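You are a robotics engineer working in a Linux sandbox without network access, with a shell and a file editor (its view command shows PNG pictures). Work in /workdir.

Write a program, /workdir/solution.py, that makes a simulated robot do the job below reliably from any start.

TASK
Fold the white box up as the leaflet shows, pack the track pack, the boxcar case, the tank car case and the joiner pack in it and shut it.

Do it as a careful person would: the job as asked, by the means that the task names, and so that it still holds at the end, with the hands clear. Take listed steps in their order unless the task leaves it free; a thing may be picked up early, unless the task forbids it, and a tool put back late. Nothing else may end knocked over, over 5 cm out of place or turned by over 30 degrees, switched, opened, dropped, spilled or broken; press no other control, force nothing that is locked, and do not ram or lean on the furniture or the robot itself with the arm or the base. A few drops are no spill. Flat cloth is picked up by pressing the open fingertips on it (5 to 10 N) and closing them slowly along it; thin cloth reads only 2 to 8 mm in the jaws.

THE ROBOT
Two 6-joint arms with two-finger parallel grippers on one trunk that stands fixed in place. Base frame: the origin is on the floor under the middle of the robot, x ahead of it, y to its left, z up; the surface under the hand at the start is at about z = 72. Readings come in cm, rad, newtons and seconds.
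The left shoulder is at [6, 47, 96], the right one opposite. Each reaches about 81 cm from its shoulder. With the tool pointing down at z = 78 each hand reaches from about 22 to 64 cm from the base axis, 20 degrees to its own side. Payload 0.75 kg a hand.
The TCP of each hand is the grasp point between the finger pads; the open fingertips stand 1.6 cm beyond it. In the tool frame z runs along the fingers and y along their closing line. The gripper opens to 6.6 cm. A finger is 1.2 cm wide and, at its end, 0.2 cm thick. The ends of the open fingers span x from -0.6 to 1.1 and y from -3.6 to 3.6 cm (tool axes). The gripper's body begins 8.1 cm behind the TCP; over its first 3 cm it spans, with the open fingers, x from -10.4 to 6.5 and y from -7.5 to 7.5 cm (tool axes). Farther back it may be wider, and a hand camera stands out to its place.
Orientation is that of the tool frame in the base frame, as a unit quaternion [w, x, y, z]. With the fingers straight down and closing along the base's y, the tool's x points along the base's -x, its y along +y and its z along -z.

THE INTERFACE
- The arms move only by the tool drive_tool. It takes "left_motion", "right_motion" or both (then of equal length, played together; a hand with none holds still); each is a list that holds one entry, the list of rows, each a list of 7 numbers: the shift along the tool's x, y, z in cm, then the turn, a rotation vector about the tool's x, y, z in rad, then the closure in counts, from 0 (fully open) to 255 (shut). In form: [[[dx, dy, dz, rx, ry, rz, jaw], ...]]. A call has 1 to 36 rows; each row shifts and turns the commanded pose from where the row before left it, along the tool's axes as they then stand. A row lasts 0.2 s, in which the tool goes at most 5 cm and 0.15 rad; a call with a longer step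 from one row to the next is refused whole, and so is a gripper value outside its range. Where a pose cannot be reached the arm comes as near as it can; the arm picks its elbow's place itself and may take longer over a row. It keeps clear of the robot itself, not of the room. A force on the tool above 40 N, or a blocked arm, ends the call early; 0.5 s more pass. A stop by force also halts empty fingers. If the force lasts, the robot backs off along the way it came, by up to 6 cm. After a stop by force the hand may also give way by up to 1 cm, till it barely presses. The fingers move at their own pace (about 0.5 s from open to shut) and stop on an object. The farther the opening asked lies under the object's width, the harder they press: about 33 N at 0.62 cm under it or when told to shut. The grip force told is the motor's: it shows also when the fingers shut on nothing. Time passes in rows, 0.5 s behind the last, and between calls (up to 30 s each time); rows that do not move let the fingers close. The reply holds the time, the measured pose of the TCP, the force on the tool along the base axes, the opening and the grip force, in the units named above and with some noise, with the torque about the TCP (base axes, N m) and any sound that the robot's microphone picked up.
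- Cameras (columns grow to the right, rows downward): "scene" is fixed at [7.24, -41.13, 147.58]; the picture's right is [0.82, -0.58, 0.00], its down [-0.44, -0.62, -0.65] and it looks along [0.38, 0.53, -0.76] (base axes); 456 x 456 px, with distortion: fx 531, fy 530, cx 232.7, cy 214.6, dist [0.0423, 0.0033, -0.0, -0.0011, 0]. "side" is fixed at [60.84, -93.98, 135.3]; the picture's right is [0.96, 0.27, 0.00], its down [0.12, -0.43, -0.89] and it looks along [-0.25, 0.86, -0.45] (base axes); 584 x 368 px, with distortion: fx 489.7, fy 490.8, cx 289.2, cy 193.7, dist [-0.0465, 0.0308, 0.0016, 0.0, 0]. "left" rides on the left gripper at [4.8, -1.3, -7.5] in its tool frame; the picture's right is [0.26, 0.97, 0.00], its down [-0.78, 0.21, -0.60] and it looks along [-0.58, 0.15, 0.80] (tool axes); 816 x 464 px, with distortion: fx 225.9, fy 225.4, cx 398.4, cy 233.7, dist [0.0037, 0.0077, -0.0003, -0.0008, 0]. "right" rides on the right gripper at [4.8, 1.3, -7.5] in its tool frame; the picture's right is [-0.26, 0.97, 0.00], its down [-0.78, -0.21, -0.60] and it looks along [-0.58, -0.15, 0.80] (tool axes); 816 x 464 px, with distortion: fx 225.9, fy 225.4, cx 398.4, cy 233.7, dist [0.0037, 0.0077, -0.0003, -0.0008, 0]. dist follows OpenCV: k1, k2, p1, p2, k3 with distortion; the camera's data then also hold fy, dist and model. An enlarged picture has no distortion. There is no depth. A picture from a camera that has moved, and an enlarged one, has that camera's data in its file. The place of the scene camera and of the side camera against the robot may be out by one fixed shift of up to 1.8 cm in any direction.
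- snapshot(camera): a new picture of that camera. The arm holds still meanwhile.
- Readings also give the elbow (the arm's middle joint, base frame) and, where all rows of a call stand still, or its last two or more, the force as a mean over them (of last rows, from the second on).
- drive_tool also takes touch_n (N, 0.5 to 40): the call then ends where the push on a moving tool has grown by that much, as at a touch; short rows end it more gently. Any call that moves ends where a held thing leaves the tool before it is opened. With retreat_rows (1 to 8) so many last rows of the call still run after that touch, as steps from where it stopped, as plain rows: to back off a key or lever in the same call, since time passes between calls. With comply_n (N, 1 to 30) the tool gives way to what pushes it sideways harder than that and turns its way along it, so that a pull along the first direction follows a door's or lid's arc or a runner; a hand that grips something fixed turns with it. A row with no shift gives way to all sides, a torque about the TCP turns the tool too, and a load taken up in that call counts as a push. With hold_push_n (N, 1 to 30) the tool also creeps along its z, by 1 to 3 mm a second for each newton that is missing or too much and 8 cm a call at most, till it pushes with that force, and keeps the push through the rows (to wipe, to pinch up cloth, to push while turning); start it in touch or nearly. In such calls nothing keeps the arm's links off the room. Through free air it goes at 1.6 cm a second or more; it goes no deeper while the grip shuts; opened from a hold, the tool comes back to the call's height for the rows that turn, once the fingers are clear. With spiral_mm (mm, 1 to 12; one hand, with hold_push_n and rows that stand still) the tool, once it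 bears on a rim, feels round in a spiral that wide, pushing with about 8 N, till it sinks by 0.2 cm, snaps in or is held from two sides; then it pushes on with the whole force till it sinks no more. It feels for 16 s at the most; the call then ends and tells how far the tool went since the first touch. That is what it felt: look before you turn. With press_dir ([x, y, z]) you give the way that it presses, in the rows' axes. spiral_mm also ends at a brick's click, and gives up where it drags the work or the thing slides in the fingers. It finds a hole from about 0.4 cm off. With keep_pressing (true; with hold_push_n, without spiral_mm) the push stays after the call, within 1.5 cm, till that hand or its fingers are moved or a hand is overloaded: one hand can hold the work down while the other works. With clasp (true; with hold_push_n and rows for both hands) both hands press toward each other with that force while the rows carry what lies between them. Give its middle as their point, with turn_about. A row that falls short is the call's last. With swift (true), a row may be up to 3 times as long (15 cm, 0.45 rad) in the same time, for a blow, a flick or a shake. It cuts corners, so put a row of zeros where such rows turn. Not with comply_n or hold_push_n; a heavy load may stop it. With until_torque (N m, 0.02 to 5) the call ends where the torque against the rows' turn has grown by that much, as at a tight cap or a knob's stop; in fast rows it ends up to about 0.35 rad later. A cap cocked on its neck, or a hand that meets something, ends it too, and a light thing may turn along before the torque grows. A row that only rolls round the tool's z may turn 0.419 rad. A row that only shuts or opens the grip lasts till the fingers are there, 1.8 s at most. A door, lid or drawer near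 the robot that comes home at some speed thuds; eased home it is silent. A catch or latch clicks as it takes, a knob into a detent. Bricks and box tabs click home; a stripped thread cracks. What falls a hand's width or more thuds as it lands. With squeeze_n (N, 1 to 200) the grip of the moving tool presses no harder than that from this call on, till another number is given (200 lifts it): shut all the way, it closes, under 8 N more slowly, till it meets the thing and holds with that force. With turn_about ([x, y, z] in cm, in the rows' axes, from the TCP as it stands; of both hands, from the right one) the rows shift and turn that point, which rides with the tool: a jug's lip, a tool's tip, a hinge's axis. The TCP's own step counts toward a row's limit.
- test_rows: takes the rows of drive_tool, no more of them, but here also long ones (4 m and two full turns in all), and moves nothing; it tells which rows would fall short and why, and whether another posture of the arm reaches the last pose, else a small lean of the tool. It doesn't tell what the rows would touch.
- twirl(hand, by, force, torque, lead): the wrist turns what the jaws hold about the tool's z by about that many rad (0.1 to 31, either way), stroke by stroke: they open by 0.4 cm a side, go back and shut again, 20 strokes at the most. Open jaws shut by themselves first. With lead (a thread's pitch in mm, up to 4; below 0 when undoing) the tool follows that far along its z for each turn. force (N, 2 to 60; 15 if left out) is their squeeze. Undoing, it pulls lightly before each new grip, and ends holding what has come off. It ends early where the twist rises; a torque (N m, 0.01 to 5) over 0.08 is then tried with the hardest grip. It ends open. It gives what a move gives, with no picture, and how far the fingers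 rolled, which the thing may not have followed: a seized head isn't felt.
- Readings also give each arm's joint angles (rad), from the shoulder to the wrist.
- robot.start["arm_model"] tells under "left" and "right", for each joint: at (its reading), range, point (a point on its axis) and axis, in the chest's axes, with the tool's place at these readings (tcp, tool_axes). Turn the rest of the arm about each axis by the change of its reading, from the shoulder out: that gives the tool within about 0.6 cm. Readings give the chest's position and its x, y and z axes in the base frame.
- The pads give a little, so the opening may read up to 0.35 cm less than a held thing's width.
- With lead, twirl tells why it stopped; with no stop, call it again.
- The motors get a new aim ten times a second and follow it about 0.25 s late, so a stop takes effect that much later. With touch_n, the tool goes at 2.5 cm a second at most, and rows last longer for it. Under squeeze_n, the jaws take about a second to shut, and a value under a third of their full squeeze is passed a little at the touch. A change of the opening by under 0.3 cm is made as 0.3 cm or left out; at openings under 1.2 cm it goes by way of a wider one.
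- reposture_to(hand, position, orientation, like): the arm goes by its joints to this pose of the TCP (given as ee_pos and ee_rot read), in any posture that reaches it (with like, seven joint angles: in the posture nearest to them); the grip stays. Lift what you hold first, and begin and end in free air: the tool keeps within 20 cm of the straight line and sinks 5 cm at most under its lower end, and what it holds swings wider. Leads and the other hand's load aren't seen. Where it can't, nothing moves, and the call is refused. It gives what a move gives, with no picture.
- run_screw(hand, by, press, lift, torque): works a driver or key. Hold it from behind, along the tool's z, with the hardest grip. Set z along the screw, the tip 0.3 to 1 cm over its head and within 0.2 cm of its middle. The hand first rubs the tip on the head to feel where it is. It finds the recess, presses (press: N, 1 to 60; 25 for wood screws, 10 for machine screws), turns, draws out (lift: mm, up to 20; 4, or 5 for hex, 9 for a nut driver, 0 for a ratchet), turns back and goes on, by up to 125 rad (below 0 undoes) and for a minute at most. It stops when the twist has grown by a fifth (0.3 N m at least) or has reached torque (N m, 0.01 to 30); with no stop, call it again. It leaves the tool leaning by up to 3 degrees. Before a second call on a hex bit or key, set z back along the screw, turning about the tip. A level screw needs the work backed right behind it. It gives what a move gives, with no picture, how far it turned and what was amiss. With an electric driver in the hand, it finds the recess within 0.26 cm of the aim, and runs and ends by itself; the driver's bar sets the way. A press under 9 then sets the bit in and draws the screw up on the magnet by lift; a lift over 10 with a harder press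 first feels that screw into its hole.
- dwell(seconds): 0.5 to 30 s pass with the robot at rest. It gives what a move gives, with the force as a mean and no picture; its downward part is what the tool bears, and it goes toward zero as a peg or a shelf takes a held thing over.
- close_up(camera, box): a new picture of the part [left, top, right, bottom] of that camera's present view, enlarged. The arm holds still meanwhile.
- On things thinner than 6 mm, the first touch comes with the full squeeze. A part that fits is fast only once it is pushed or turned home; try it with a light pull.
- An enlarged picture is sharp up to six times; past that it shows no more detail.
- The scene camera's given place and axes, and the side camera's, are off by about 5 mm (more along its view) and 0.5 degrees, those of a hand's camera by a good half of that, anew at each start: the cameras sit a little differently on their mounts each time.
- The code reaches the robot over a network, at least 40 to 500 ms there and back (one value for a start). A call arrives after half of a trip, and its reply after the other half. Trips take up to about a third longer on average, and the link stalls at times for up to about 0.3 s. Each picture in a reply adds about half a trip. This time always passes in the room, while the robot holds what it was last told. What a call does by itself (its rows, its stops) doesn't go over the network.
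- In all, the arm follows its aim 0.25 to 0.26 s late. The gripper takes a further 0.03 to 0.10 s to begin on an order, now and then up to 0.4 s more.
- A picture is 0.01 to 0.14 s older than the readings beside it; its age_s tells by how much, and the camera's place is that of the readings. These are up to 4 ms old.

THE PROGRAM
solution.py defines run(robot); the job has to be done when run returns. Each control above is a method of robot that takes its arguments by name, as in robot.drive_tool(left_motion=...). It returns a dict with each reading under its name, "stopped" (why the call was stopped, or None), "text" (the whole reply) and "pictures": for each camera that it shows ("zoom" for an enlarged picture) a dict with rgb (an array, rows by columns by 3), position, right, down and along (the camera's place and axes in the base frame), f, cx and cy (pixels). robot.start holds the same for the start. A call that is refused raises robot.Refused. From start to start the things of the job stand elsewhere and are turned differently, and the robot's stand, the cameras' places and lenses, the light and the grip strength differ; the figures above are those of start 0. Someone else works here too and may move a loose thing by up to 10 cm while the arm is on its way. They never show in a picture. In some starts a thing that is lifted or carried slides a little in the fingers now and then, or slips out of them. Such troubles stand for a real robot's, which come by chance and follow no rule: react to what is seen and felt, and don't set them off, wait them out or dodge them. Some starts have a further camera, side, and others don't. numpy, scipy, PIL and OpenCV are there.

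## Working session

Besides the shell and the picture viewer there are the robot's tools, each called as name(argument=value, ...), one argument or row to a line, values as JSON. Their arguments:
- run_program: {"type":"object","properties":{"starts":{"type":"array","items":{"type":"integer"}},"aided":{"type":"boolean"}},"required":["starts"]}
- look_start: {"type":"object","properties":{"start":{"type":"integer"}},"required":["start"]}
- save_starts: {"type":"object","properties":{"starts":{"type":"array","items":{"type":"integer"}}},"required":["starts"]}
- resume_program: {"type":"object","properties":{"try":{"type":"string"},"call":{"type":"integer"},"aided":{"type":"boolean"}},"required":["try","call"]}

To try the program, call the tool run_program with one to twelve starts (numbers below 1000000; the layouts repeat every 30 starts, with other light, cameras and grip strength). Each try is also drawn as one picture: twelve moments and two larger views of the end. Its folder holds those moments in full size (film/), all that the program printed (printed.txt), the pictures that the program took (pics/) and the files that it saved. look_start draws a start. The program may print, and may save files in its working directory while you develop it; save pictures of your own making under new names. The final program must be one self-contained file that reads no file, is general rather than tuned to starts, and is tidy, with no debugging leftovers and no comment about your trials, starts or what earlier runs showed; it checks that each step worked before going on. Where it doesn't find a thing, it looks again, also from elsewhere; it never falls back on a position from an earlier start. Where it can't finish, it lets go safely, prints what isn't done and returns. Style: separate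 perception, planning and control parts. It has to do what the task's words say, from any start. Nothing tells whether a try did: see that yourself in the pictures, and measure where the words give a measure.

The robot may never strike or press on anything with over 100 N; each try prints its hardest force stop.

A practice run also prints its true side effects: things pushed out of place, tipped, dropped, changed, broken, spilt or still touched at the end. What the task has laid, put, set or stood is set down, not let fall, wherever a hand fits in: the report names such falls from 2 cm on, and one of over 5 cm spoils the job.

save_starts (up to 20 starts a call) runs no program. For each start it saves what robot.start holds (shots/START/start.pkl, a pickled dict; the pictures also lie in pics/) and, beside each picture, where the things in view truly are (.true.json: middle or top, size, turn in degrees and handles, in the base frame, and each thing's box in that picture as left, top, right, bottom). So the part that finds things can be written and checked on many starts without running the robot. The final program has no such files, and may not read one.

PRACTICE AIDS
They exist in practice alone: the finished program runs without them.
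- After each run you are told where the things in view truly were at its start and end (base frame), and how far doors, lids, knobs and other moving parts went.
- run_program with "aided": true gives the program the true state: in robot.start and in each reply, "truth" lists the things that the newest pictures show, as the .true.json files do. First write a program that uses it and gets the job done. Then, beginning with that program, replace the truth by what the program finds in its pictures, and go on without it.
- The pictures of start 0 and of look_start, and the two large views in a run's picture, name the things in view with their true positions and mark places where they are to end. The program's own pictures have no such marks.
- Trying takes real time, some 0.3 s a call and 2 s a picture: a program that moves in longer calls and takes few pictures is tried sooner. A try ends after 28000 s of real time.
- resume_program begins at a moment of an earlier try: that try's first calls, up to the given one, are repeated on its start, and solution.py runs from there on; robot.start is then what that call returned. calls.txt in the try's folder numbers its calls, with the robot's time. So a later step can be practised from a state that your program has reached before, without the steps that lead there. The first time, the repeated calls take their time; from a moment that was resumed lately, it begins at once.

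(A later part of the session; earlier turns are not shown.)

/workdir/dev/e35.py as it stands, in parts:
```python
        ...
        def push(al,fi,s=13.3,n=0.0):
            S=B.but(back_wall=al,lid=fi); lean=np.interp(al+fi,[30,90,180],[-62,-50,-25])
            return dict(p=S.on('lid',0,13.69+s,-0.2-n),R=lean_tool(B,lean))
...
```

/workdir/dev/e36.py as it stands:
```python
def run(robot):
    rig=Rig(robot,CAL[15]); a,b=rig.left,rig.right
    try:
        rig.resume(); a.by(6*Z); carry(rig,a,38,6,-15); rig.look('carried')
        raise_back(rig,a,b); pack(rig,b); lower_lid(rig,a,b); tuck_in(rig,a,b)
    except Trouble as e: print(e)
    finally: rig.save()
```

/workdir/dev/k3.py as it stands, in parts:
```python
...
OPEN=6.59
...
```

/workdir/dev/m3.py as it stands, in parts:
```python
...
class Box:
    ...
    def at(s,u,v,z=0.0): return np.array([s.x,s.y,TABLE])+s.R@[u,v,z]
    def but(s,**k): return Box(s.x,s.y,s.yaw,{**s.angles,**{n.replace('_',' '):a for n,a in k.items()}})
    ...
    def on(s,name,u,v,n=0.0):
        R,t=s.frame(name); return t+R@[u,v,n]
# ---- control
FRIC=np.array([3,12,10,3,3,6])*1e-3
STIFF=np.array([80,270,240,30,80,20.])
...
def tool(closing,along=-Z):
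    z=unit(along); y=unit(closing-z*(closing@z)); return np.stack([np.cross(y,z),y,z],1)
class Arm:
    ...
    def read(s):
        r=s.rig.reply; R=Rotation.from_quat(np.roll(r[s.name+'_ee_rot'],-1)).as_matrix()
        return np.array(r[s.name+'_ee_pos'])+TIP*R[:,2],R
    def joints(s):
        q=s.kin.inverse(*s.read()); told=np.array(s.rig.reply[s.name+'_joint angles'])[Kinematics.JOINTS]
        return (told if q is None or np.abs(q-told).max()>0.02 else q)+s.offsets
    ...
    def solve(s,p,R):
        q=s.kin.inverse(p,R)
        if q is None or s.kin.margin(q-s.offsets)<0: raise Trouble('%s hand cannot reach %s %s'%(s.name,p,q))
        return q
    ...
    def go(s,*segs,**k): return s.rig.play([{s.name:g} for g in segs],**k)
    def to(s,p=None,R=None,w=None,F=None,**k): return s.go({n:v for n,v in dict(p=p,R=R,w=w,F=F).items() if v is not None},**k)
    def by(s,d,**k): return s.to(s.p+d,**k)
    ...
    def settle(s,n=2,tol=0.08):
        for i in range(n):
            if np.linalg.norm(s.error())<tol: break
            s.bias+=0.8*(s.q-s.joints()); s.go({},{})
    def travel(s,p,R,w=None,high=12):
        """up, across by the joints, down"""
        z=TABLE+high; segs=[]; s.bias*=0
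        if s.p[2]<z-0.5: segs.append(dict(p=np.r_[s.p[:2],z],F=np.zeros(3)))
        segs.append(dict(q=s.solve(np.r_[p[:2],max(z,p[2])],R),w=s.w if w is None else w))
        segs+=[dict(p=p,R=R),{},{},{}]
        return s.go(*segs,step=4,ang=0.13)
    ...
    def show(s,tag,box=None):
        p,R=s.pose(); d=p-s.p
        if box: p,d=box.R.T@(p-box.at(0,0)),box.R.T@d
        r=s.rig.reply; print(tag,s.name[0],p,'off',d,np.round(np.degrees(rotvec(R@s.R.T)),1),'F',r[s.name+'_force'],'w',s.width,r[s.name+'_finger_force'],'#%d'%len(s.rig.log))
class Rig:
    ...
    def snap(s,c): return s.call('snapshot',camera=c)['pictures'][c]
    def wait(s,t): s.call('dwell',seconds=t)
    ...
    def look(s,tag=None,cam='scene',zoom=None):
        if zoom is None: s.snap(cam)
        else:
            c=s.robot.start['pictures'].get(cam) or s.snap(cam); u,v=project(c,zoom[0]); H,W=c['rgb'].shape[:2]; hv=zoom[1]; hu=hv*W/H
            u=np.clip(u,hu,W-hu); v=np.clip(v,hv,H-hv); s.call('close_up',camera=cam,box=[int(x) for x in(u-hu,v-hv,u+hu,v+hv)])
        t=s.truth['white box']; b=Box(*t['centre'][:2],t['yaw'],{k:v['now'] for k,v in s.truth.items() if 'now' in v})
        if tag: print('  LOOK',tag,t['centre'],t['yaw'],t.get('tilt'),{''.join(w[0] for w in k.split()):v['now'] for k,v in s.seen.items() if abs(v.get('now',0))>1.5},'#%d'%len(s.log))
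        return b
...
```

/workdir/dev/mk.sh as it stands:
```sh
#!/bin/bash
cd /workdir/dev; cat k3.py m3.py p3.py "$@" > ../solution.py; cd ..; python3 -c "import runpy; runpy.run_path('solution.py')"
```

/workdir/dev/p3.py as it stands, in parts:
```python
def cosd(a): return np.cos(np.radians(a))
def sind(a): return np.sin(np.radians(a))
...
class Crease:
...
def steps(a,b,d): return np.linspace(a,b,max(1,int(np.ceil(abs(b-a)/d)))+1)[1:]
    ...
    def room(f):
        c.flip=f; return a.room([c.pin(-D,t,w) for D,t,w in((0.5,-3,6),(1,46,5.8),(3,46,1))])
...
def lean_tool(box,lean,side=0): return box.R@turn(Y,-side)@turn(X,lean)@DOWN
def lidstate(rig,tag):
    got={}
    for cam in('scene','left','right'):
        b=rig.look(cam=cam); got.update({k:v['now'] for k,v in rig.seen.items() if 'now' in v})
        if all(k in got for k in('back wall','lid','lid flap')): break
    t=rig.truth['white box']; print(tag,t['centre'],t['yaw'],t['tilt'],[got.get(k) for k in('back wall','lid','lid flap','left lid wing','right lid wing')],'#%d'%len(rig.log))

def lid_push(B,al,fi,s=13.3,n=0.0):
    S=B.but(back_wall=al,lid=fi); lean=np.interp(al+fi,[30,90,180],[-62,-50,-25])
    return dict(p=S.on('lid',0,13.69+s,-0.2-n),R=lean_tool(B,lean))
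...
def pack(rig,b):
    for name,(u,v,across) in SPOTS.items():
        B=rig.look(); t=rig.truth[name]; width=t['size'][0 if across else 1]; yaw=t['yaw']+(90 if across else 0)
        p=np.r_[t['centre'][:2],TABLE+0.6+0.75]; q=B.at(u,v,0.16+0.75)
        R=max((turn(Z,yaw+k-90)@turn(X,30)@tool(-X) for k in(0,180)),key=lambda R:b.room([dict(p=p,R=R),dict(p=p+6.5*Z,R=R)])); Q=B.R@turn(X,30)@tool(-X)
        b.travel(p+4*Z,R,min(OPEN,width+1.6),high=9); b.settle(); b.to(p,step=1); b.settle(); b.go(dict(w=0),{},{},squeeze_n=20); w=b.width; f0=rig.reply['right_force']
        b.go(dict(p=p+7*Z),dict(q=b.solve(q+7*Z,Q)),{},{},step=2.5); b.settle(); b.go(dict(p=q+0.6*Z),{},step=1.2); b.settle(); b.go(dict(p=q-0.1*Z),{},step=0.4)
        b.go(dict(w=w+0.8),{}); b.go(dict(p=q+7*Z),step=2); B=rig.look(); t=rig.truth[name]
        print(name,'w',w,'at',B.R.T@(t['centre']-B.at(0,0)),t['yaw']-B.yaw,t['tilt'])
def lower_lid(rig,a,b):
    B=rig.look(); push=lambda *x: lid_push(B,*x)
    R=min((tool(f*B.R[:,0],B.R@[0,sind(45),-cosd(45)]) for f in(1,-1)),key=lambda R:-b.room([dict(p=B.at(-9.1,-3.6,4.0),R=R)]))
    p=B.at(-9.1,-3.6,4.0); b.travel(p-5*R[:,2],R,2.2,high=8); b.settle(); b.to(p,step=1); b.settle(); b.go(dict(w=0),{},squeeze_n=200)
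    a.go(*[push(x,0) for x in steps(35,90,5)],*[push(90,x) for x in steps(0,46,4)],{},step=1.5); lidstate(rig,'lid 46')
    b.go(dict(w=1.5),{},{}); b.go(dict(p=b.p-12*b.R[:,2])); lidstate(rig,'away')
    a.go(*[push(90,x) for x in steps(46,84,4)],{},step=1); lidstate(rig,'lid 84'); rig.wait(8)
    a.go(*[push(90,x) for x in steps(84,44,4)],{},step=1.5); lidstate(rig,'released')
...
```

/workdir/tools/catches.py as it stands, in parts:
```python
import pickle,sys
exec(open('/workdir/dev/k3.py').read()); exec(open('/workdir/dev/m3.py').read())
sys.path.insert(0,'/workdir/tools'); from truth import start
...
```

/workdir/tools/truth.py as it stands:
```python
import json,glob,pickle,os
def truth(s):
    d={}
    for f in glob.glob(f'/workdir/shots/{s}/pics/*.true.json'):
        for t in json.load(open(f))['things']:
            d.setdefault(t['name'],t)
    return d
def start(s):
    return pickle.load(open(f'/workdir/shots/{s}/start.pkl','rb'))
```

View /workdir/pics/t.png

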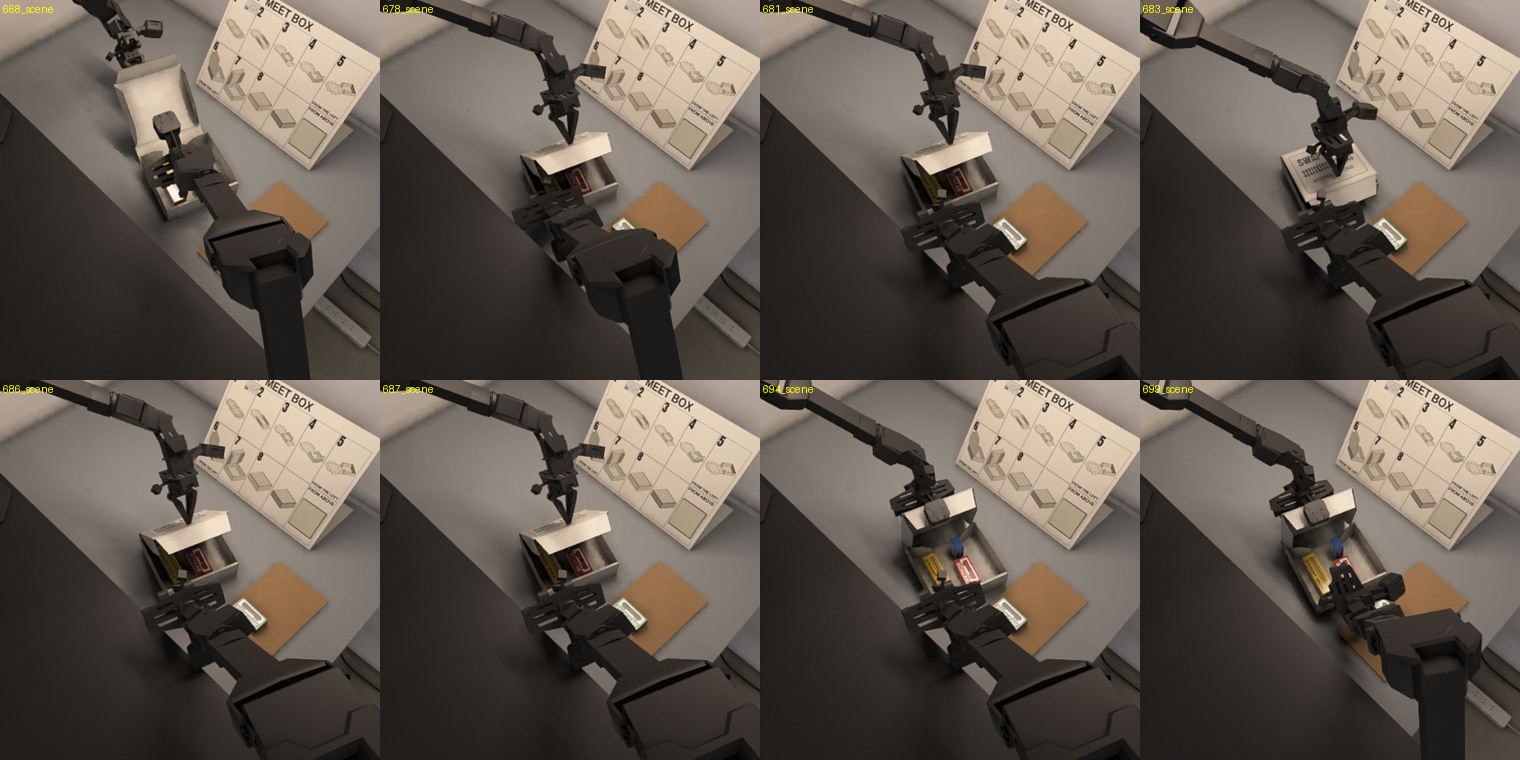

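```bash
cd /workdir
python3 - <<'E'
import re
s=open('/workdir/dev/m3.py').read()
s=s.replace("FRIC=np.array([3,12,10,3,3,6])*1e-3","FRIC=np.array([4.5,10,7,3,3,5])*1e-3")
s=s.replace("""            s.bias+=0.8*(s.q-s.joints()); s.go({},{})""","""            e=s.q-s.joints(); want=np.sign(e)*FRIC; off=np.abs(e)>1e-3*np.array([1,1,1,2,2,4]); same=np.abs(want-s.lead)<0.5*FRIC
            s.bias+=np.where(off,np.where(same,0.9,0.4)*e,0); s.lead=np.where(off,want,s.lead); s.go({})""")
open('/workdir/dev/m3.py','w').write(s)
s=open('/workdir/dev/p3.py').read()
s=s[:s.index('def lower_lid')]
s=s.replace("min(OPEN,width+1.6),high=9); b.settle(); b.to(p,step=1); b.settle(); b.go(dict(w=0),{},{},squeeze_n=20)","min(OPEN,width+2.2),high=9); b.settle(); b.to(p+0.3*Z,step=1); b.show('pick0'); b.settle(); b.show('pick1'); b.go(dict(p=p),dict(w=0),{},{},squeeze_n=20)")
s=s.replace("b.go(dict(p=q+0.6*Z),{},step=1.2); b.settle();","b.go(dict(p=q+0.6*Z),{},step=1.2); b.show('put0'); b.settle(); b.show('put1');")
s+='''
def straddle(B,phi,s=5.3,zq=3.6,bw=87,gap=0.0):
    S=B.but(back_wall=bw,lid=180-bw-phi); P,Q=S.on('lid',0,13.69+s,-0.08),S.on('back wall',0,8.45+zq,-0.08-gap)
    d=B.R.T@(P-Q); return dict(p=(P+Q)/2,R=lean_tool(B,-np.degrees(np.arctan2(d[2],-d[1]))),w=np.linalg.norm(d))
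def lower_lid(rig,a,b):
    B=rig.look(); push=lambda *x: lid_push(B,*x)
    R=min((tool(f*B.R[:,0],B.R@[0,sind(45),-cosd(45)]) for f in(1,-1)),key=lambda R:-b.room([dict(p=B.at(-9.1,-3.6,4.0),R=R)]))
    p=B.at(-9.1,-3.6,4.0); b.travel(p-5*R[:,2],R,2.2,high=8); b.settle(); b.to(p,step=1); b.settle(); b.go(dict(w=0),{},squeeze_n=200); B=rig.look()
    a.go(*[push(x,0) for x in steps(35,90,5)],*[push(90,x,np.interp(x,[10,40],[13.3,5.3])) for x in steps(0,50,4)],{},step=1.5); lidstate(rig,'lid 50')
    b.go(dict(w=1.5),{},{}); b.go(dict(p=b.p-12*b.R[:,2])); lidstate(rig,'away'); B=rig.look()
    g=straddle(B,36,4.3,4.2,90,0.8); a.go(g,{},step=0.6); lidstate(rig,'straddle')
    a.go(straddle(B,24,gap=0.3),{},{},step=0.4); a.settle(); lidstate(rig,'phi 24'); a.show('',B)
def tuck_pose(B,phi,th,r=3.3,n=0.0,bw=87,u=0):
    S=B.but(back_wall=bw,lid=180-bw-phi,lid_flap=th)
    return dict(p=S.on('lid flap',u,30+r,-0.2-n),R=lean_tool(B,55),w=0)
def tuck_in(rig,a,b,top=104):
    B=rig.look(); t=B.angles; bw=t['back wall']; phi=180-bw-t['lid']; th=t['lid flap']; print('from',bw,phi,th)
    g=tuck_pose(B,phi,th,n=2.0,bw=bw); b.go(dict(p=b.p+4*Z)); b.go(dict(q=b.solve(g['p']-3*g['R'][:,2],g['R']),w=0),g,{},{}); b.settle()
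    b.go(tuck_pose(B,phi,th,bw=bw),{},step=0.5); lidstate(rig,'touch'); b.show('',B)
    for f,x in((20,70),(19,85),(19,top),(14,top),(11.5,top-4)):
        b.go(tuck_pose(B,f,x),{},{},step=0.3); b.settle(); lidstate(rig,str((f,x))); b.show('',B)
    rig.snap('right')
    a.go(straddle(B,10),{},{},step=0.3); lidstate(rig,'10'); a.show('',B)
    b.go(dict(p=b.p-4*b.R[:,2]),step=0.7); lidstate(rig,'out')
    a.go(straddle(B,0),{},{},step=0.3); lidstate(rig,'0'); a.show('',B)
    b.go(dict(p=B.at(0,-9,9)),dict(p=B.at(0,-5.5,8),R=lean_tool(B,40)),{}); b.go(dict(p=B.at(0,-5.5,5.4)),dict(F=-5*Z),{},{},step=0.5); lidstate(rig,'pressed'); rig.wait(10)
    a.go(dict(p=a.p-5*a.R[:,2]),step=0.7); lidstate(rig,'left off')
    b.go(dict(F=0*Z),dict(p=b.p+3*Z),step=0.4); lidstate(rig,'up'); b.by(8*Z); a.by(10*Z); rig.wait(30); lidstate(rig,'end')
'''
open('/workdir/dev/p3.py','w').write(s)
E
dev/mk.sh e36.py; python3 tools/mock.py 15 "{'white box':{'centre':[38,6,72.1],'yaw':-17},'back wall':{'now':87},'lid':{'now':69},'lid flap':{'now':54}}" 2>&1 | cut -c1-160 | tail -32
```

```text
pick1 r [ 43.15 -18.39  73.91] off [0.65 0.01 0.26] [ 0.3 -0.8 -0.3] F [0.0, -0.2, 1.0] w 5.4 0.1 #104
put0 r [33.18  8.01 73.96] off [-0.04  0.54  0.45] [ 0.7 -0.5  0.4] F [0.0, -0.2, 1.0] w 0.0 0.1 #110
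put1 r [33.12  7.98 73.87] off [-0.1   0.52  0.36] [ 0.7 -0.4  0.5] F [0.0, -0.2, 1.0] w 0.0 0.1 #112
track pack w 0.0 at [ 11.44 -22.02   1.5 ] -74.0 0
lid 50 [38, 6, 72.1] -17 0 [87, None, None, None, None] #130
away [38, 6, 72.1] -17 0 [87, None, None, None, None] #135
straddle [38, 6, 72.1] -17 0 [87, None, None, None, None] #140
phi 24 [38, 6, 72.1] -17 0 [87, None, None, None, None] #146
 l [0.26 6.18 5.79] off [ 0.26 -0.29  0.2 ] [-0.2 -0.3  0. ] F [-0.4, -0.2, -0.2] w 6.41 0.0 #146
from 87 93.0 0.0
touch [38, 6, 72.1] -17 0 [87, None, None, None, None] #156
 r [ 0.24  9.9  26.24] off [ 0.24 -0.05  1.36] [ 1.1 -0.7 -0.3] F [0.0, -0.2, 1.0] w 0.0 0.1 #156
(20, 70) [38, 6, 72.1] -17 0 [87, None, None, None, None] #164
 r [ 0.09 -9.39  7.69] off [ 0.09 -0.52 -0.8 ] [-0.9  0.5 -0.3] F [0.0, -0.2, 1.0] w 0.0 0.1 #164
(19, 85) [38, 6, 72.1] -17 0 [87, None, None, None, None] #170
 r [-0.24 -7.99  7.4 ] off [-0.24  0.23 -0.29] [ 0.1 -0.   0.4] F [0.0, -0.2, 1.0] w 0.0 0.1 #170
(19, 104) [38, 6, 72.1] -17 0 [87, None, None, None, None] #176
 r [-0.26 -7.02  6.94] off [-0.26  0.16 -0.42] [-0.2  0.2  0.3] F [0.0, -0.2, 1.0] w 0.0 0.1 #176
(14, 104) [38, 6, 72.1] -17 0 [87, None, None, None, None] #182
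 r [-0.3  -7.06  5.64] off [-0.3   0.25 -0.32] [ 0.  -0.1  0.5] F [0.0, -0.2, 1.0] w 0.0 0.1 #182
(11.5, 100) [38, 6, 72.1] -17 0 [87, None, None, None, None] #188
 r [ 0.04 -8.05  4.45] off [ 0.04 -0.51 -0.82] [-0.7  0.5 -0.2] F [0.0, -0.2, 1.0] w 0.0 0.1 #188
10 [38, 6, 72.1] -17 0 [87, None, None, None, None] #193
 l [0.65 5.69 6.19] off [ 0.65 -0.43  1.19] [-0.9 -1.4  0. ] F [-0.4, -0.2, -0.2] w 5.83 0.0 #193
out [38, 6, 72.1] -17 0 [87, None, None, None, None] #197
0 [38, 6, 72.1] -17 0 [87, None, None, None, None] #201
 l [0.2  5.73 4.78] off [ 0.2  -0.34  0.24] [-0.2 -0.3 -0.1] F [-0.4, -0.2, -0.2] w 5.57 0.0 #201
pressed [38, 6, 72.1] -17 0 [87, None, None, None, None] #206
left off [38, 6, 72.1] -17 0 [87, None, None, None, None] #211
up [38, 6, 72.1] -17 0 [87, None, None, None, None] #215
end [38, 6, 72.1] -17 0 [87, None, None, None, None] #221
mock time 311.4999999999998
```

resume_program(
  try="050_start15",
  call=500,
  aided=true,
)

```text
start 15: the program ran to its end; ended at 1017 s after 133 calls; force stops 1, the hardest at 46 N; side effects: swap box lid is still touched; picture: runs/056_start15/film.png
truly, at the start (base frame, cm): white box middle [36.1, 13.2, 72.1], turned 12.0 degrees; track pack middle [42.5, -18.4, 73.5], turned -91.0 degrees; white box inside top [36.1, 13.4, 72.2], turned 12.0 degrees; boxcar case middle [28.5, -17.6, 73.6], turned -90.0 degrees; tank car case middle [35.5, -18.0, 73.6], turned -97.0 degrees; joiner pack middle [49.4, -18.8, 73.6], turned -99.0 degrees; packing board middle [39.0, -18.2, 72.3], turned -93.0 degrees; white box front wall middle [38.4, 2.4, 72.1], turned to -0.0 degrees (shut 90.0, open 0.0); white box left side middle [24.6, 10.9, 72.1], turned to -0.0 degrees (shut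 90.0, open 0.0); white box wall top middle [38.9, -0.4, 72.1], turned to -0.0 degrees (shut 90.0, open 0.0); white box left front ear middle [26.9, 0.0, 72.1], turned to -0.0 degrees (shut 90.0, open 0.0); white box back wall middle [33.8, 24.1, 72.1], turned to -0.0 degrees (shut 90.0, open 0.0); white box right side middle [47.6, 15.6, 72.1], turned to -0.0 degrees (shut 90.0, open 0.0); white box inner wall middle [39.5, -3.1, 72.1], turned to 0.0 degrees (shut 90.0, open 0.0); white box left back ear middle [22.4, 21.6, 72.1], turned to 0.0 degrees (shut 90.0, open 0.0); white box right front ear middle [49.8, 4.7, 72.1], turned to -0.0 degrees (shut 90.0, open 0.0)
truly, at the end (base frame, cm): white box middle [35.8, 1.9, 72.1], turned -22.0 degrees; track pack middle [31.9, 4.7, 73.1], turned -114.0 degrees; white box inside top [35.8, 2.1, 72.2], turned -22.0 degrees; boxcar case middle [37.0, 0.1, 73.2], turned -111.0 degrees; tank car case middle [38.4, -16.1, 74.5], turned -106.0 degrees; joiner pack middle [39.5, 5.3, 73.2], turned -21.0 degrees; white box back wall middle [38.9, 9.8, 74.7], turned to 90.5 degrees (shut 90.0, open 0.0); white box right back ear middle [44.6, 7.1, 74.6], turned to 92.8 degrees (shut 90.0, open 0.0); white box left back ear middle [32.9, 11.9, 74.7], turned to 90.3 degrees (shut 90.0, open 0.0); white box lid middle [36.9, 4.8, 83.4], turned to 40.6 degrees (shut 90.0, open 0.0); white box lid flap middle [34.1, -2.2, 89.3], turned to 53.1 degrees (shut 90.0, open 0.0); white box right lid wing middle [44.1, 0.0, 82.4], turned to 99.0 degrees (shut 90.0, open 0.0); white box left lid wing middle [28.4, 6.3, 82.4], turned to 98.8 degrees (shut 90.0, open 0.0); white box right side middle [44.2, -1.4, 74.7], turned to 90.5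 degrees (shut 90.0, open 0.0); white box wall top middle [32.7, -5.7, 77.3], turned to 90.7 degrees (shut 90.0, open 0.0); white box left side middle [27.3, 5.3, 74.7], turned to 89.2 degrees (shut 90.0, open 0.0)
truly, parts that move: white box front wall turns from 90 (shut) to 0 (open) degrees: -0 at the start, -0 to 90.4 on the way, 89.5 at the end; white box left side turns from 90 (shut) to 0 (open) degrees: -0 at the start, -0 to 90.2 on the way, 89.2 at the end; white box wall top turns from 90 (shut) to 0 (open) degrees: -0 at the start, -0 to 91.2 on the way, 90.7 at the end; white box left front ear turns from 90 (shut) to 0 (open) degrees: -0 at the start, -0 to -0 on the way, -0 at the end; white box back wall turns from 90 (shut) to 0 (open) degrees: -0 at the start, -3.1 to 90.5 on the way, 90.5 at the end; white box right side turns from 90 (shut) to 0 (open) degrees: -0 at the start, -0 to 90.5 on the way, 90.5 at the end; white box inner wall turns from 90 (shut) to 0 (open) degrees: 0 at the start, 0 to 0 on the way, 0 at the end; white box left back ear turns from 90 (shut) to 0 (open) degrees: 0 at the start, 0 to 90.5 on the way, 90.3 at the end
[ 0.1  0.1 -0.4] F [-7.9, -10.2, 4.2] w 5.08 18.0 #48
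put1 r [41.44  8.1  73.48] off [-0.03 -0.06 -0.03] [-0.2  0.1  0.2] F [6.7, 9.8, -3.6] w 5.08 19.0 #50
joiner pack w 5.08 at [2.12 4.   1.2 ] 1.0 0
pick0 r [ 35.79 -17.77  75.09] off [0.29 0.23 1.44] [ 0.9 -0.9  0.2] F [-14.1, -10.7, 24.4] w 5.94 0.1 #60
STOP stopped in row 1 (right hand): the force on the tool passed its limit at 46 N (the readings are from after the stop); th #61
pick1 r [ 35.95 -17.53  75.13] off [0. 0. 0.] [0. 0. 0.] F [0.5, 1.4, 0.5] w 6.05 0.1 #61
put0 r [42.    1.33 73.62] off [0.14 0.09 0.11] [-0.3 -0.1 -0. ] F [-5.3, -6.7, 4.4] w 0.0 25.1 #67
put1 r [41.81  1.32 73.57] off [-0.05  0.08  0.06] [ 0.2 -0.1  0.1] F [7.6, 10.0, -3.1] w 0.0 25.1 #69
tank car case w 0.0 at [  6.4  -19.69   1.6 ] -80.0 0
pick0 r [ 28.54 -17.56  73.8 ] off [0.04 0.04 0.15] [-0.3 -0.1  0.6] F [-4.5, -3.6, 4.5] w 6.1 0.1 #78
pick1 r [ 28.6  -17.69  73.59] off [ 0.1  -0.09 -0.06] [-0.1 -0.  -0.5] F [-0.1, -0.5, 0.6] w 6.1 0.1 #80
put0 r [37.03  2.44 73.6 ] off [-0.01  0.06  0.09] [ 0.  -0.1 -0.2] F [-4.1, -8.4, 3.7] w 3.71 18.7 #86
put1 r [37.05  2.49 73.58] off [0.01 0.11 0.07] [ 0.1 -0.3 -0. ] F [2.4, 4.8, 2.4] w 3.71 18.9 #88
boxcar case w 3.71 at [-0.49 -2.05  1.2 ] -90.0 0
pick0 r [ 42.98 -18.31  73.88] off [0.48 0.09 0.23] [-0.1 -0.7  0.1] F [1.6, 0.5, 2.9] w 5.4 0.1 #97
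pick1 r [ 42.07 -18.55  73.44] off [-0.43 -0.15 -0.21] [-0.   0.5  0.2] F [7.3, 2.2, -4.6] w 5.4 0.0 #99
put0 r [33.36  5.56 73.74] off [ 0.21 -0.18  0.23] [-0.2 -0.2  0.1] F [-6.2, -8.6, 4.4] w 3.14 18.1 #105
put1 r [33.14  5.84 73.58] off [-0.    0.1   0.07] [ 0.4 -0.  -0.2] F [-3.1, -5.5, 2.7] w 3.14 18.2 #107
track pack w 3.14 at [-4.59  0.81  1.1 ] -92.0 0
  TEXT right hand out of reach, approached as far as the arm can: row 1 (row 1: the arm would meet the robot's body; short by 0.5 cm and 0.017 rad)
STOP short #116
  TEXT right hand out of reach, approached as far as the arm can: row 6 (row 6: the arm would meet the robot's body; short by 0.8 cm and 0.0 rad)
STOP short #117
lid 50 [36.8, 4.1, 72.1] -21.0 0 [90.5, 37.5, 53.2, 98.8, 99.0] #122
away [36.8, 4.1, 72.1] -21.0 0 [90.5, 37.7, 53.2, 98.8, 99.0] #125
straddle [35.9, 2.0, 72.1] -22.0 0 [86.2, 25.4, 53.1, 98.8, 99.0] #128
phi 24 [35.8, 1.9, 72.1] -22.0 0 [90.5, 40.6, 53.1, 98.8, 99.0] #132
 l [0.08 6.5  5.66] off [0.08 0.03 0.06] [0.1 0.2 0.1] F [1.4, 1.4, 4.6] w 6.38 0.3 #132
from 90.5 48.9 53.1
right hand cannot reach [23.46 -4.04 90.53] [1.17 0.08 2.23 1.28 0.03 1.81]
```

```bash
cd /workdir; python3 - <<'E'
s=open('/workdir/dev/p3.py').read()
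a=s.index('def lower_lid'); b=s.index('def tuck_pose')
s=s[:a]+'''def lower_lid(rig,a,b):
    B=rig.look(); push=lambda *x: lid_push(B,*x)
    R=min((tool(f*B.R[:,0],B.R@[0,sind(45),-cosd(45)]) for f in(1,-1)),key=lambda R:-b.room([dict(p=B.at(-9.1,-3.6,4.0),R=R)]))
    p=B.at(-9.1,-3.6,4.0); b.travel(p-5*R[:,2],R,2.2,high=8); b.settle(); b.to(p,step=1); b.settle(); b.go(dict(w=0),{},squeeze_n=200); B=rig.look()
    a.go(*[push(x,0) for x in steps(35,90,5)],*[push(90,x) for x in steps(0,48,4)],{},step=1.5); lidstate(rig,'lid 48')
    b.go(dict(w=1.5),{},{}); b.go(dict(p=b.p-12*b.R[:,2])); lidstate(rig,'away'); B=rig.look()
    a.go(*[push(90,x) for x in steps(48,76,4)],{},step=1); lidstate(rig,'lid 76'); B=rig.look()
    g=straddle(B,17,gap=0.8); a.go(dict(p=g['p']-g['R'][:,1]*g['w']/2,R=g['R']),{},step=0.8); lidstate(rig,'slid'); B=rig.look()
    g=straddle(B,17,gap=0.8); a.go(g,{},step=0.4); lidstate(rig,'straddle')
    a.go(straddle(B,17,gap=0.1),{},{},step=0.4); a.settle(); lidstate(rig,'phi 17'); a.show('',B)
'''+s[b:]
s=s.replace("B=rig.look(); t=rig.truth[name]; width","B=rig.look(); find(rig,name); t=rig.truth[name]; width")
s+='''
def find(rig,name):
    if name not in rig.seen: rig.look(zoom=(rig.truth[name]['centre'],30))
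    if name not in rig.seen: rig.look(cam='right')
    print(name,name in rig.seen,rig.truth[name]['centre'],rig.truth[name]['yaw'])
'''
open('/workdir/dev/p3.py','w').write(s)
E
sed -i 's/carry(rig,a,38,6,-15)/carry(rig,a,41.5,5.5,-17)/' dev/e36.py
dev/mk.sh e36.py; python3 tools/mock.py 15 "{'white box':{'centre':[42,5,72.1],'yaw':-20},'back wall':{'now':87},'lid':{'now':69},'lid flap':{'now':54}}" 2>&1 | cut -c1-120 | grep -v '^ [rl]' | tail -22
```

```text
left hand cannot reach [51.92  5.65 80.  ] None
mock time 0.9
```

```bash
cd /workdir; sed -i "s/carry(rig,a,41.5,5.5,-17)/carry(rig,a,41.5,5.5,-17,'left side')/" dev/e36.py
dev/mk.sh e36.py; python3 tools/mock.py 15 "{'white box':{'centre':[42,5,72.1],'yaw':-20},'back wall':{'now':87},'lid':{'now':69},'lid flap':{'now':54}}" 2>&1 | cut -c1-120 | grep -v '^ [rl]' | grep -v '^p' | tail -22
```

```text
boxcar case w 0.0 at [ -4.96 -25.85   1.6 ] -70.0 0
track pack True [42.5, -18.4, 73.5] -91.0
track pack w 0.0 at [  8.47 -21.82   1.5 ] -71.0 0
lid 48 [42, 5, 72.1] -20 0 [87, None, None, None, None] #131
away [42, 5, 72.1] -20 0 [87, None, None, None, None] #136
lid 76 [42, 5, 72.1] -20 0 [87, None, None, None, None] #141
slid [42, 5, 72.1] -20 0 [87, None, None, None, None] #146
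straddle [42, 5, 72.1] -20 0 [87, None, None, None, None] #151
from 87 93.0 0.0
touch [42, 5, 72.1] -20 0 [87, None, None, None, None] #167
(20, 70) [42, 5, 72.1] -20 0 [87, None, None, None, None] #175
(19, 85) [42, 5, 72.1] -20 0 [87, None, None, None, None] #181
(19, 104) [42, 5, 72.1] -20 0 [87, None, None, None, None] #187
(14, 104) [42, 5, 72.1] -20 0 [87, None, None, None, None] #193
(11.5, 100) [42, 5, 72.1] -20 0 [87, None, None, None, None] #199
10 [42, 5, 72.1] -20 0 [87, None, None, None, None] #204
out [42, 5, 72.1] -20 0 [87, None, None, None, None] #208
0 [42, 5, 72.1] -20 0 [87, None, None, None, None] #212
left off [42, 5, 72.1] -20 0 [87, None, None, None, None] #222
up [42, 5, 72.1] -20 0 [87, None, None, None, None] #226
end [42, 5, 72.1] -20 0 [87, None, None, None, None] #232
mock time 320.19999999999976
```

resume_program(
  try="050_start15",
  call=500,
  aided=true,
)

```text
start 15: the program ran to its end; ended at 1054 s after 157 calls; force stops 2, the hardest at 42 N; side effects: swap box lid is still touched; picture: runs/057_start15/film.png
truly, at the start (base frame, cm): white box middle [36.1, 13.2, 72.1], turned 12.0 degrees; track pack middle [42.5, -18.4, 73.5], turned -91.0 degrees; white box inside top [36.1, 13.4, 72.2], turned 12.0 degrees; boxcar case middle [28.5, -17.6, 73.6], turned -90.0 degrees; tank car case middle [35.5, -18.0, 73.6], turned -97.0 degrees; joiner pack middle [49.4, -18.8, 73.6], turned -99.0 degrees; packing board middle [39.0, -18.2, 72.3], turned -93.0 degrees; white box front wall middle [38.4, 2.4, 72.1], turned to -0.0 degrees (shut 90.0, open 0.0); white box left side middle [24.6, 10.9, 72.1], turned to -0.0 degrees (shut 90.0, open 0.0); white box wall top middle [38.9, -0.4, 72.1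], turned to -0.0 degrees (shut 90.0, open 0.0); white box left front ear middle [26.9, 0.0, 72.1], turned to -0.0 degrees (shut 90.0, open 0.0); white box back wall middle [33.8, 24.1, 72.1], turned to -0.0 degrees (shut 90.0, open 0.0); white box right side middle [47.6, 15.6, 72.1], turned to -0.0 degrees (shut 90.0, open 0.0); white box inner wall middle [39.5, -3.1, 72.1], turned to 0.0 degrees (shut 90.0, open 0.0); white box left back ear middle [22.4, 21.6, 72.1], turned to 0.0 degrees (shut 90.0, open 0.0); white box right front ear middle [49.8, 4.7, 72.1], turned to -0.0 degrees (shut 90.0, open 0.0)
truly, at the end (base frame, cm): white box middle [40.5, 21.5, 72.1], turned -26.0 degrees; track pack middle [36.7, 6.3, 72.9], turned -115.0 degrees; boxcar case middle [39.0, 19.0, 73.2], turned -117.0 degrees; tank car case middle [37.6, -15.9, 73.6], turned -96.0 degrees; joiner pack middle [44.0, 23.9, 73.2], turned -26.0 degrees; white box wall top middle [36.8, 14.1, 77.3], turned to 91.2 degrees (shut 90.0, open 0.0); white box lid flap middle [36.4, 13.3, 76.9], turned to 42.1 degrees (shut 90.0, open 0.0); white box lid middle [40.8, 22.0, 77.8], turned to 88.8 degrees (shut 90.0, open 0.0); white box front wall middle [36.7, 13.9, 74.7], turned to 89.5 degrees (shut 90.0, open 0.0); white box back wall middle [44.3, 29.2, 74.7], turned to 87.7 degrees (shut 90.0, open 0.0); white box right back ear middle [49.8, 26.1, 74.6], turned to 89.5 degrees (shut 90.0, open 0.0); white box left back ear middle [38.5, 31.7, 74.7], turned to 89.5 degrees (shut 90.0, open 0.0); white box right lid wing middle [48.1, 17.9, 75.8], turned to 98.7 degrees (shut 90.0, open 0.0); white box left lid wing middle [33.0, 25.3, 75.8], turned to 98.4 degrees (shut 90.0, open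 0.0); white box right side middle [48.6, 17.5, 74.7], turned to 90.4 degrees (shut 90.0, open 0.0); white box left side middle [32.4, 25.6, 74.7], turned to 90.1 degrees (shut 90.0, open 0.0)
truly, parts that move: white box front wall turns from 90 (shut) to 0 (open) degrees: -0 at the start, -0 to 90.5 on the way, 89.5 at the end; white box left side turns from 90 (shut) to 0 (open) degrees: -0 at the start, -0 to 90.2 on the way, 90.1 at the end; white box wall top turns from 90 (shut) to 0 (open) degrees: -0 at the start, -0 to 91.7 on the way, 91.2 at the end; white box left front ear turns from 90 (shut) to 0 (open) degrees: -0 at the start, -0 to -0 on the way, -0 at the end; white box back wall turns from 90 (shut) to 0 (open) degrees: -0 at the start, -0.5 to 90.5 on the way, 87.7 at the end; white box right side turns from 90 (shut) to 0 (open) degrees: -0 at the start, -0 to 90.5 on the way, 90.4 at the end; white box inner wall turns from 90 (shut) to 0 (open) degrees: 0 at the start, 0 to 0 on the way, 0 at the end; white box left back ear turns from 90 (shut) to 0 (open) degrees: 0 at the start, 0 to 90.5 on the way, 89.5 at the end
  0.09  0.05] [-0.   0.2 -0.2] F [-5.7, -6.5, 3.7] w 0.0 24.9 #70
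put1 r [45.45  1.5  73.48] off [-0.08  0.09 -0.03] [-0.  -0.1  0.3] F [-4.7, -3.2, -1.8] w 0.0 25.0 #72
tank car case w 0.0 at [  3.54 -20.85   1.6 ] -75.0 0
boxcar case True [28.5, -17.6, 73.6] -90.0
pick0 r [ 28.63 -17.6   73.8 ] off [ 0.13 -0.    0.15] [ 0.1 -0.3 -0.2] F [-2.9, -2.2, 4.2] w 6.1 0.0 #81
pick1 r [ 28.46 -17.67  73.66] off [-0.04 -0.07  0.01] [0.  0.2 0. ] F [-3.6, -3.9, 5.3] w 6.1 0.0 #83
put0 r [40.65  2.7  73.54] off [-0.01  0.08  0.03] [-0.4 -0.1  0.1] F [-6.7, -8.9, 4.3] w 3.71 19.3 #88
put1 r [40.68  2.71 73.54] off [0.02 0.09 0.03] [ 0.2 -0.2 -0.1] F [5.8, 11.1, -3.9] w 3.71 18.2 #90
boxcar case w 3.71 at [-0.34 -2.57  1.2 ] -91.0 0
track pack True [42.5, -18.4, 73.5] -91.0
pick0 r [ 43.14 -18.17  74.45] off [0.64 0.23 0.8 ] [ 0.2 -1.1 -0.8] F [-4.5, -2.7, 8.8] w 5.38 0.0 #99
pick1 r [ 43.06 -18.3   74.24] off [0.56 0.1  0.59] [ 0.8 -0.5 -0.7] F [-0.1, -1.7, 18.9] w 5.3 0.1 #101
put0 r [37.26  6.95 74.78] off [0.36 0.54 1.27] [ 0.9 -0.8 -0.3] F [-7.4, -10.6, 10.2] w 3.12 17.7 #107
put1 r [37.38  7.06 74.79] off [0.48 0.65 1.28] [ 1.6 -1.1  0. ] F [2.2, 1.6, 18.5] w 3.12 18.1 #109
track pack w 3.12 at [  3.41 -13.53   3.6 ] -84.0 29
lid 48 [39.9, 20.7, 72.1] -28.0 0 [90.5, 43.5, 53.4, 98.8, 99.0] #125
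away [39.6, 20.4, 72.1] -26.0 0 [90.5, 42.6, 53.4, 98.8, 99.0] #128
lid 76 [39.5, 20.2, 72.1] -26.0 0 [90.5, 70.8, 53.4, 98.8, 99.0] #131
slid [39.5, 20.3, 72.1] -26.0 0 [85.5, 68.2, 53.2, 98.8, 99.0] #134
straddle [40.2, 21.4, 72.1] -26.0 0 [87.5, 89.0, 41.9, 98.5, 98.8] #137
STOP stopped in row 1 (left hand): the force on the tool passed its limit at 40 N (the readings are from after the stop); the #140
phi 17 [40.4, 21.5, 72.1] -26.0 0 [87.7, 89.9, 28.5, 98.4, 98.7] #141
 l [0.87 5.85 7.01] off [0. 0. 0.] [0. 0. 0.] F [-3.2, 1.1, 6.3] w 6.06 0.0 #141
from 87.8 2.299999999999997 28.9
touch [40.5, 21.5, 72.1] -26.0 0 [87.8, 88.8, 41.8, 98.4, 98.7] #149
 r [  0.13 -10.71   4.45] off [ 0.13 -0.03 -0.22] [-0.4 -0.5  0.5] F [8.6, -13.3, 7.5] w 0.0 24.7 #149
(20, 70) [40.5, 21.5, 72.1] -26.0 0 [87.7, 88.8, 42.1, 98.4, 98.7] #153
 r [-0.02 -8.73  8.59] off [-0.02  0.15  0.1 ] [ 0.4  0.4 -0.5] F [5.1, 10.1, -5.9] w 0.0 24.9 #153
(19, 85) [40.5, 21.5, 72.1] -26.0 0 [87.7, 88.8, 42.1, 98.4, 98.7] #157
 r [-0.09 -8.19  7.66] off [-0.09  0.03 -0.03] [-0.  -0.2  0.2] F [1.6, 9.3, -4.8] w 0.0 24.6 #157
right hand cannot reach [36.91 14.34 79.61] [ 1.1   0.89  1.33  2.79  0.04 -1.23]
```

```bash
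cd /workdir; head -c 2500 runs/057_start15/printed.txt | cut -c1-150; ls runs/057_start15/pics/*.png | xargs -n1 basename | tr '\n' ' '
```

```text
  LOOK carried [41.6, 5.6, 72.1] -17.0 0 {'ls': 90.2, 'lbe': 90.5, 'wt': 89.9, 'fw': 89.5, 'rbe': 93.2, 'llw': 99.0, 'rs': 90.5} #16
back up [41.8, 5.2, 72.1] -19.0 0 [37.1, 8.1, 53.5, 98.9, 99.1] #38
joiner pack True [49.4, -18.8, 73.6] -99.0
pick0 r [ 49.47 -18.45  73.95] off [0.07 0.35 0.3 ] [ 0.4 -0.2  0.3] F [-4.2, -3.9, 4.4] w 6.34 0.0 #43
pick1 r [ 49.27 -18.87  73.59] off [-0.13 -0.07 -0.06] [ 0.1 -0.  -0.3] F [0.8, 2.0, 2.1] w 6.34 0.0 #45
put0 r [45.45  8.39 73.83] off [0.17 0.16 0.32] [ 0.5 -0.3 -0.2] F [-2.7, -4.2, 2.5] w 5.08 17.6 #51
put1 r [45.29  8.17 73.42] off [ 0.02 -0.06 -0.09] [-0.3  0.   0.1] F [-7.4, -10.0, 3.2] w 5.08 18.0 #53
joiner pack w 5.08 at [2.05 3.88 1.2 ] 0.0 0
tank car case True [35.5, -18.0, 73.6] -97.0
pick0 r [ 35.97 -17.59  75.07] off [0.47 0.41 1.42] [ 1.2 -1.4  0.5] F [-14.7, -11.6, 26.5] w 5.94 0.0 #63
STOP stopped in row 1 (right hand): the force on the tool passed its limit at 42 N (the readings are from after the stop); th #64
pick1 r [ 36.04 -17.46  75.1 ] off [0. 0. 0.] [0. 0. 0.] F [-3.0, -0.9, 1.5] w 6.04 0.0 #64
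put0 r [45.51  1.5  73.56] off [-0.02  0.09  0.05] [-0.   0.2 -0.2] F [-5.7, -6.5, 3.7] w 0.0 24.9 #70
put1 r [45.45  1.5  73.48] off [-0.08  0.09 -0.03] [-0.  -0.1  0.3] F [-4.7, -3.2, -1.8] w 0.0 25.0 #72
tank car case w 0.0 at [  3.54 -20.85   1.6 ] -75.0 0
boxcar case True [28.5, -17.6, 73.6] -90.0
pick0 r [ 28.63 -17.6   73.8 ] off [ 0.13 -0.    0.15] [ 0.1 -0.3 -0.2] F [-2.9, -2.2, 4.2] w 6.1 0.0 #81
pick1 r [ 28.46 -17.67  73.66] off [-0.04 -0.07  0.01] [0.  0.2 0. ] F [-3.6, -3.9, 5.3] w 6.1 0.0 #83
put0 r [40.65  2.7  73.54] off [-0.01  0.08  0.03] [-0.4 -0.1  0.1] F [-6.7, -8.9, 4.3] w 3.71 19.3 #88
put1 r [40.68  2.71 73.54] off [0.02 0.09 0.03] [ 0.2 -0.2 -0.1] F [5.8, 11.1, -3.9] w 3.71 18.2 #90
boxcar case w 3.71 at [-0.34 -2.57  1.2 ] -91.0 0
track pack True [42.5, -18.4, 73.5] -91.0
pick0 r [ 43.14 -18.17  74.45] off [0.64 0.23 0.8 ] [ 0.2 -1.1 -0.8] F [-4.5, -2.7, 8.8] w 5.38 0.0 #99
pick1 r [ 43.06 -18.3   74.24] off [0.56 0.1  0.59] [ 0.8 -0.5 -0.7] F [-0.1, -1.7, 18.9] w 5.3 0.1 #101
put0 r [37.26  6.95 74.78] off [0.36 0.54 1.27] [ 0.9 -0.8 -0.3] F [-7.4, -10.6, 10.2] w 3.12 17.7 #107
put1 r [37.38  7.06 74.79] off [0.48 0.65 1.28] [ 1.6 -1.1  0. ] F [2.2, 1.6, 18.5] w 3.12 18.1 #109
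track pack w 3.12 at [  3.41 -13.53   3.6 ] -84.0 29
lid 48 [39.9, 20.7, 72.1] -28.0 0 [90.5, 43.5, 53.4, 98.8, 99.0] #125
away [39.6, 20.4, 72.1] -26.0 0 [90.5, 42.6, 53.4, 98.8, 99.0] #128
lid 76 
553_scene.png 557_scene.png 569_scene.png 570_scene.png 582_scene.png 591_scene.png 592_scene.png 610_scene.png 611_scene.png 629_scene.png 630_scene.png 647_scene.png 648_scene.png 666_scene.png 667_scene.png 675_scene.png 678_scene.png 681_scene.png 682_scene.png 684_scene.png 685_scene.png 687_scene.png 688_scene.png 690_scene.png 694_scene.png 695_scene.png 702_scene.png 706_scene.png 710_scene.png 
```

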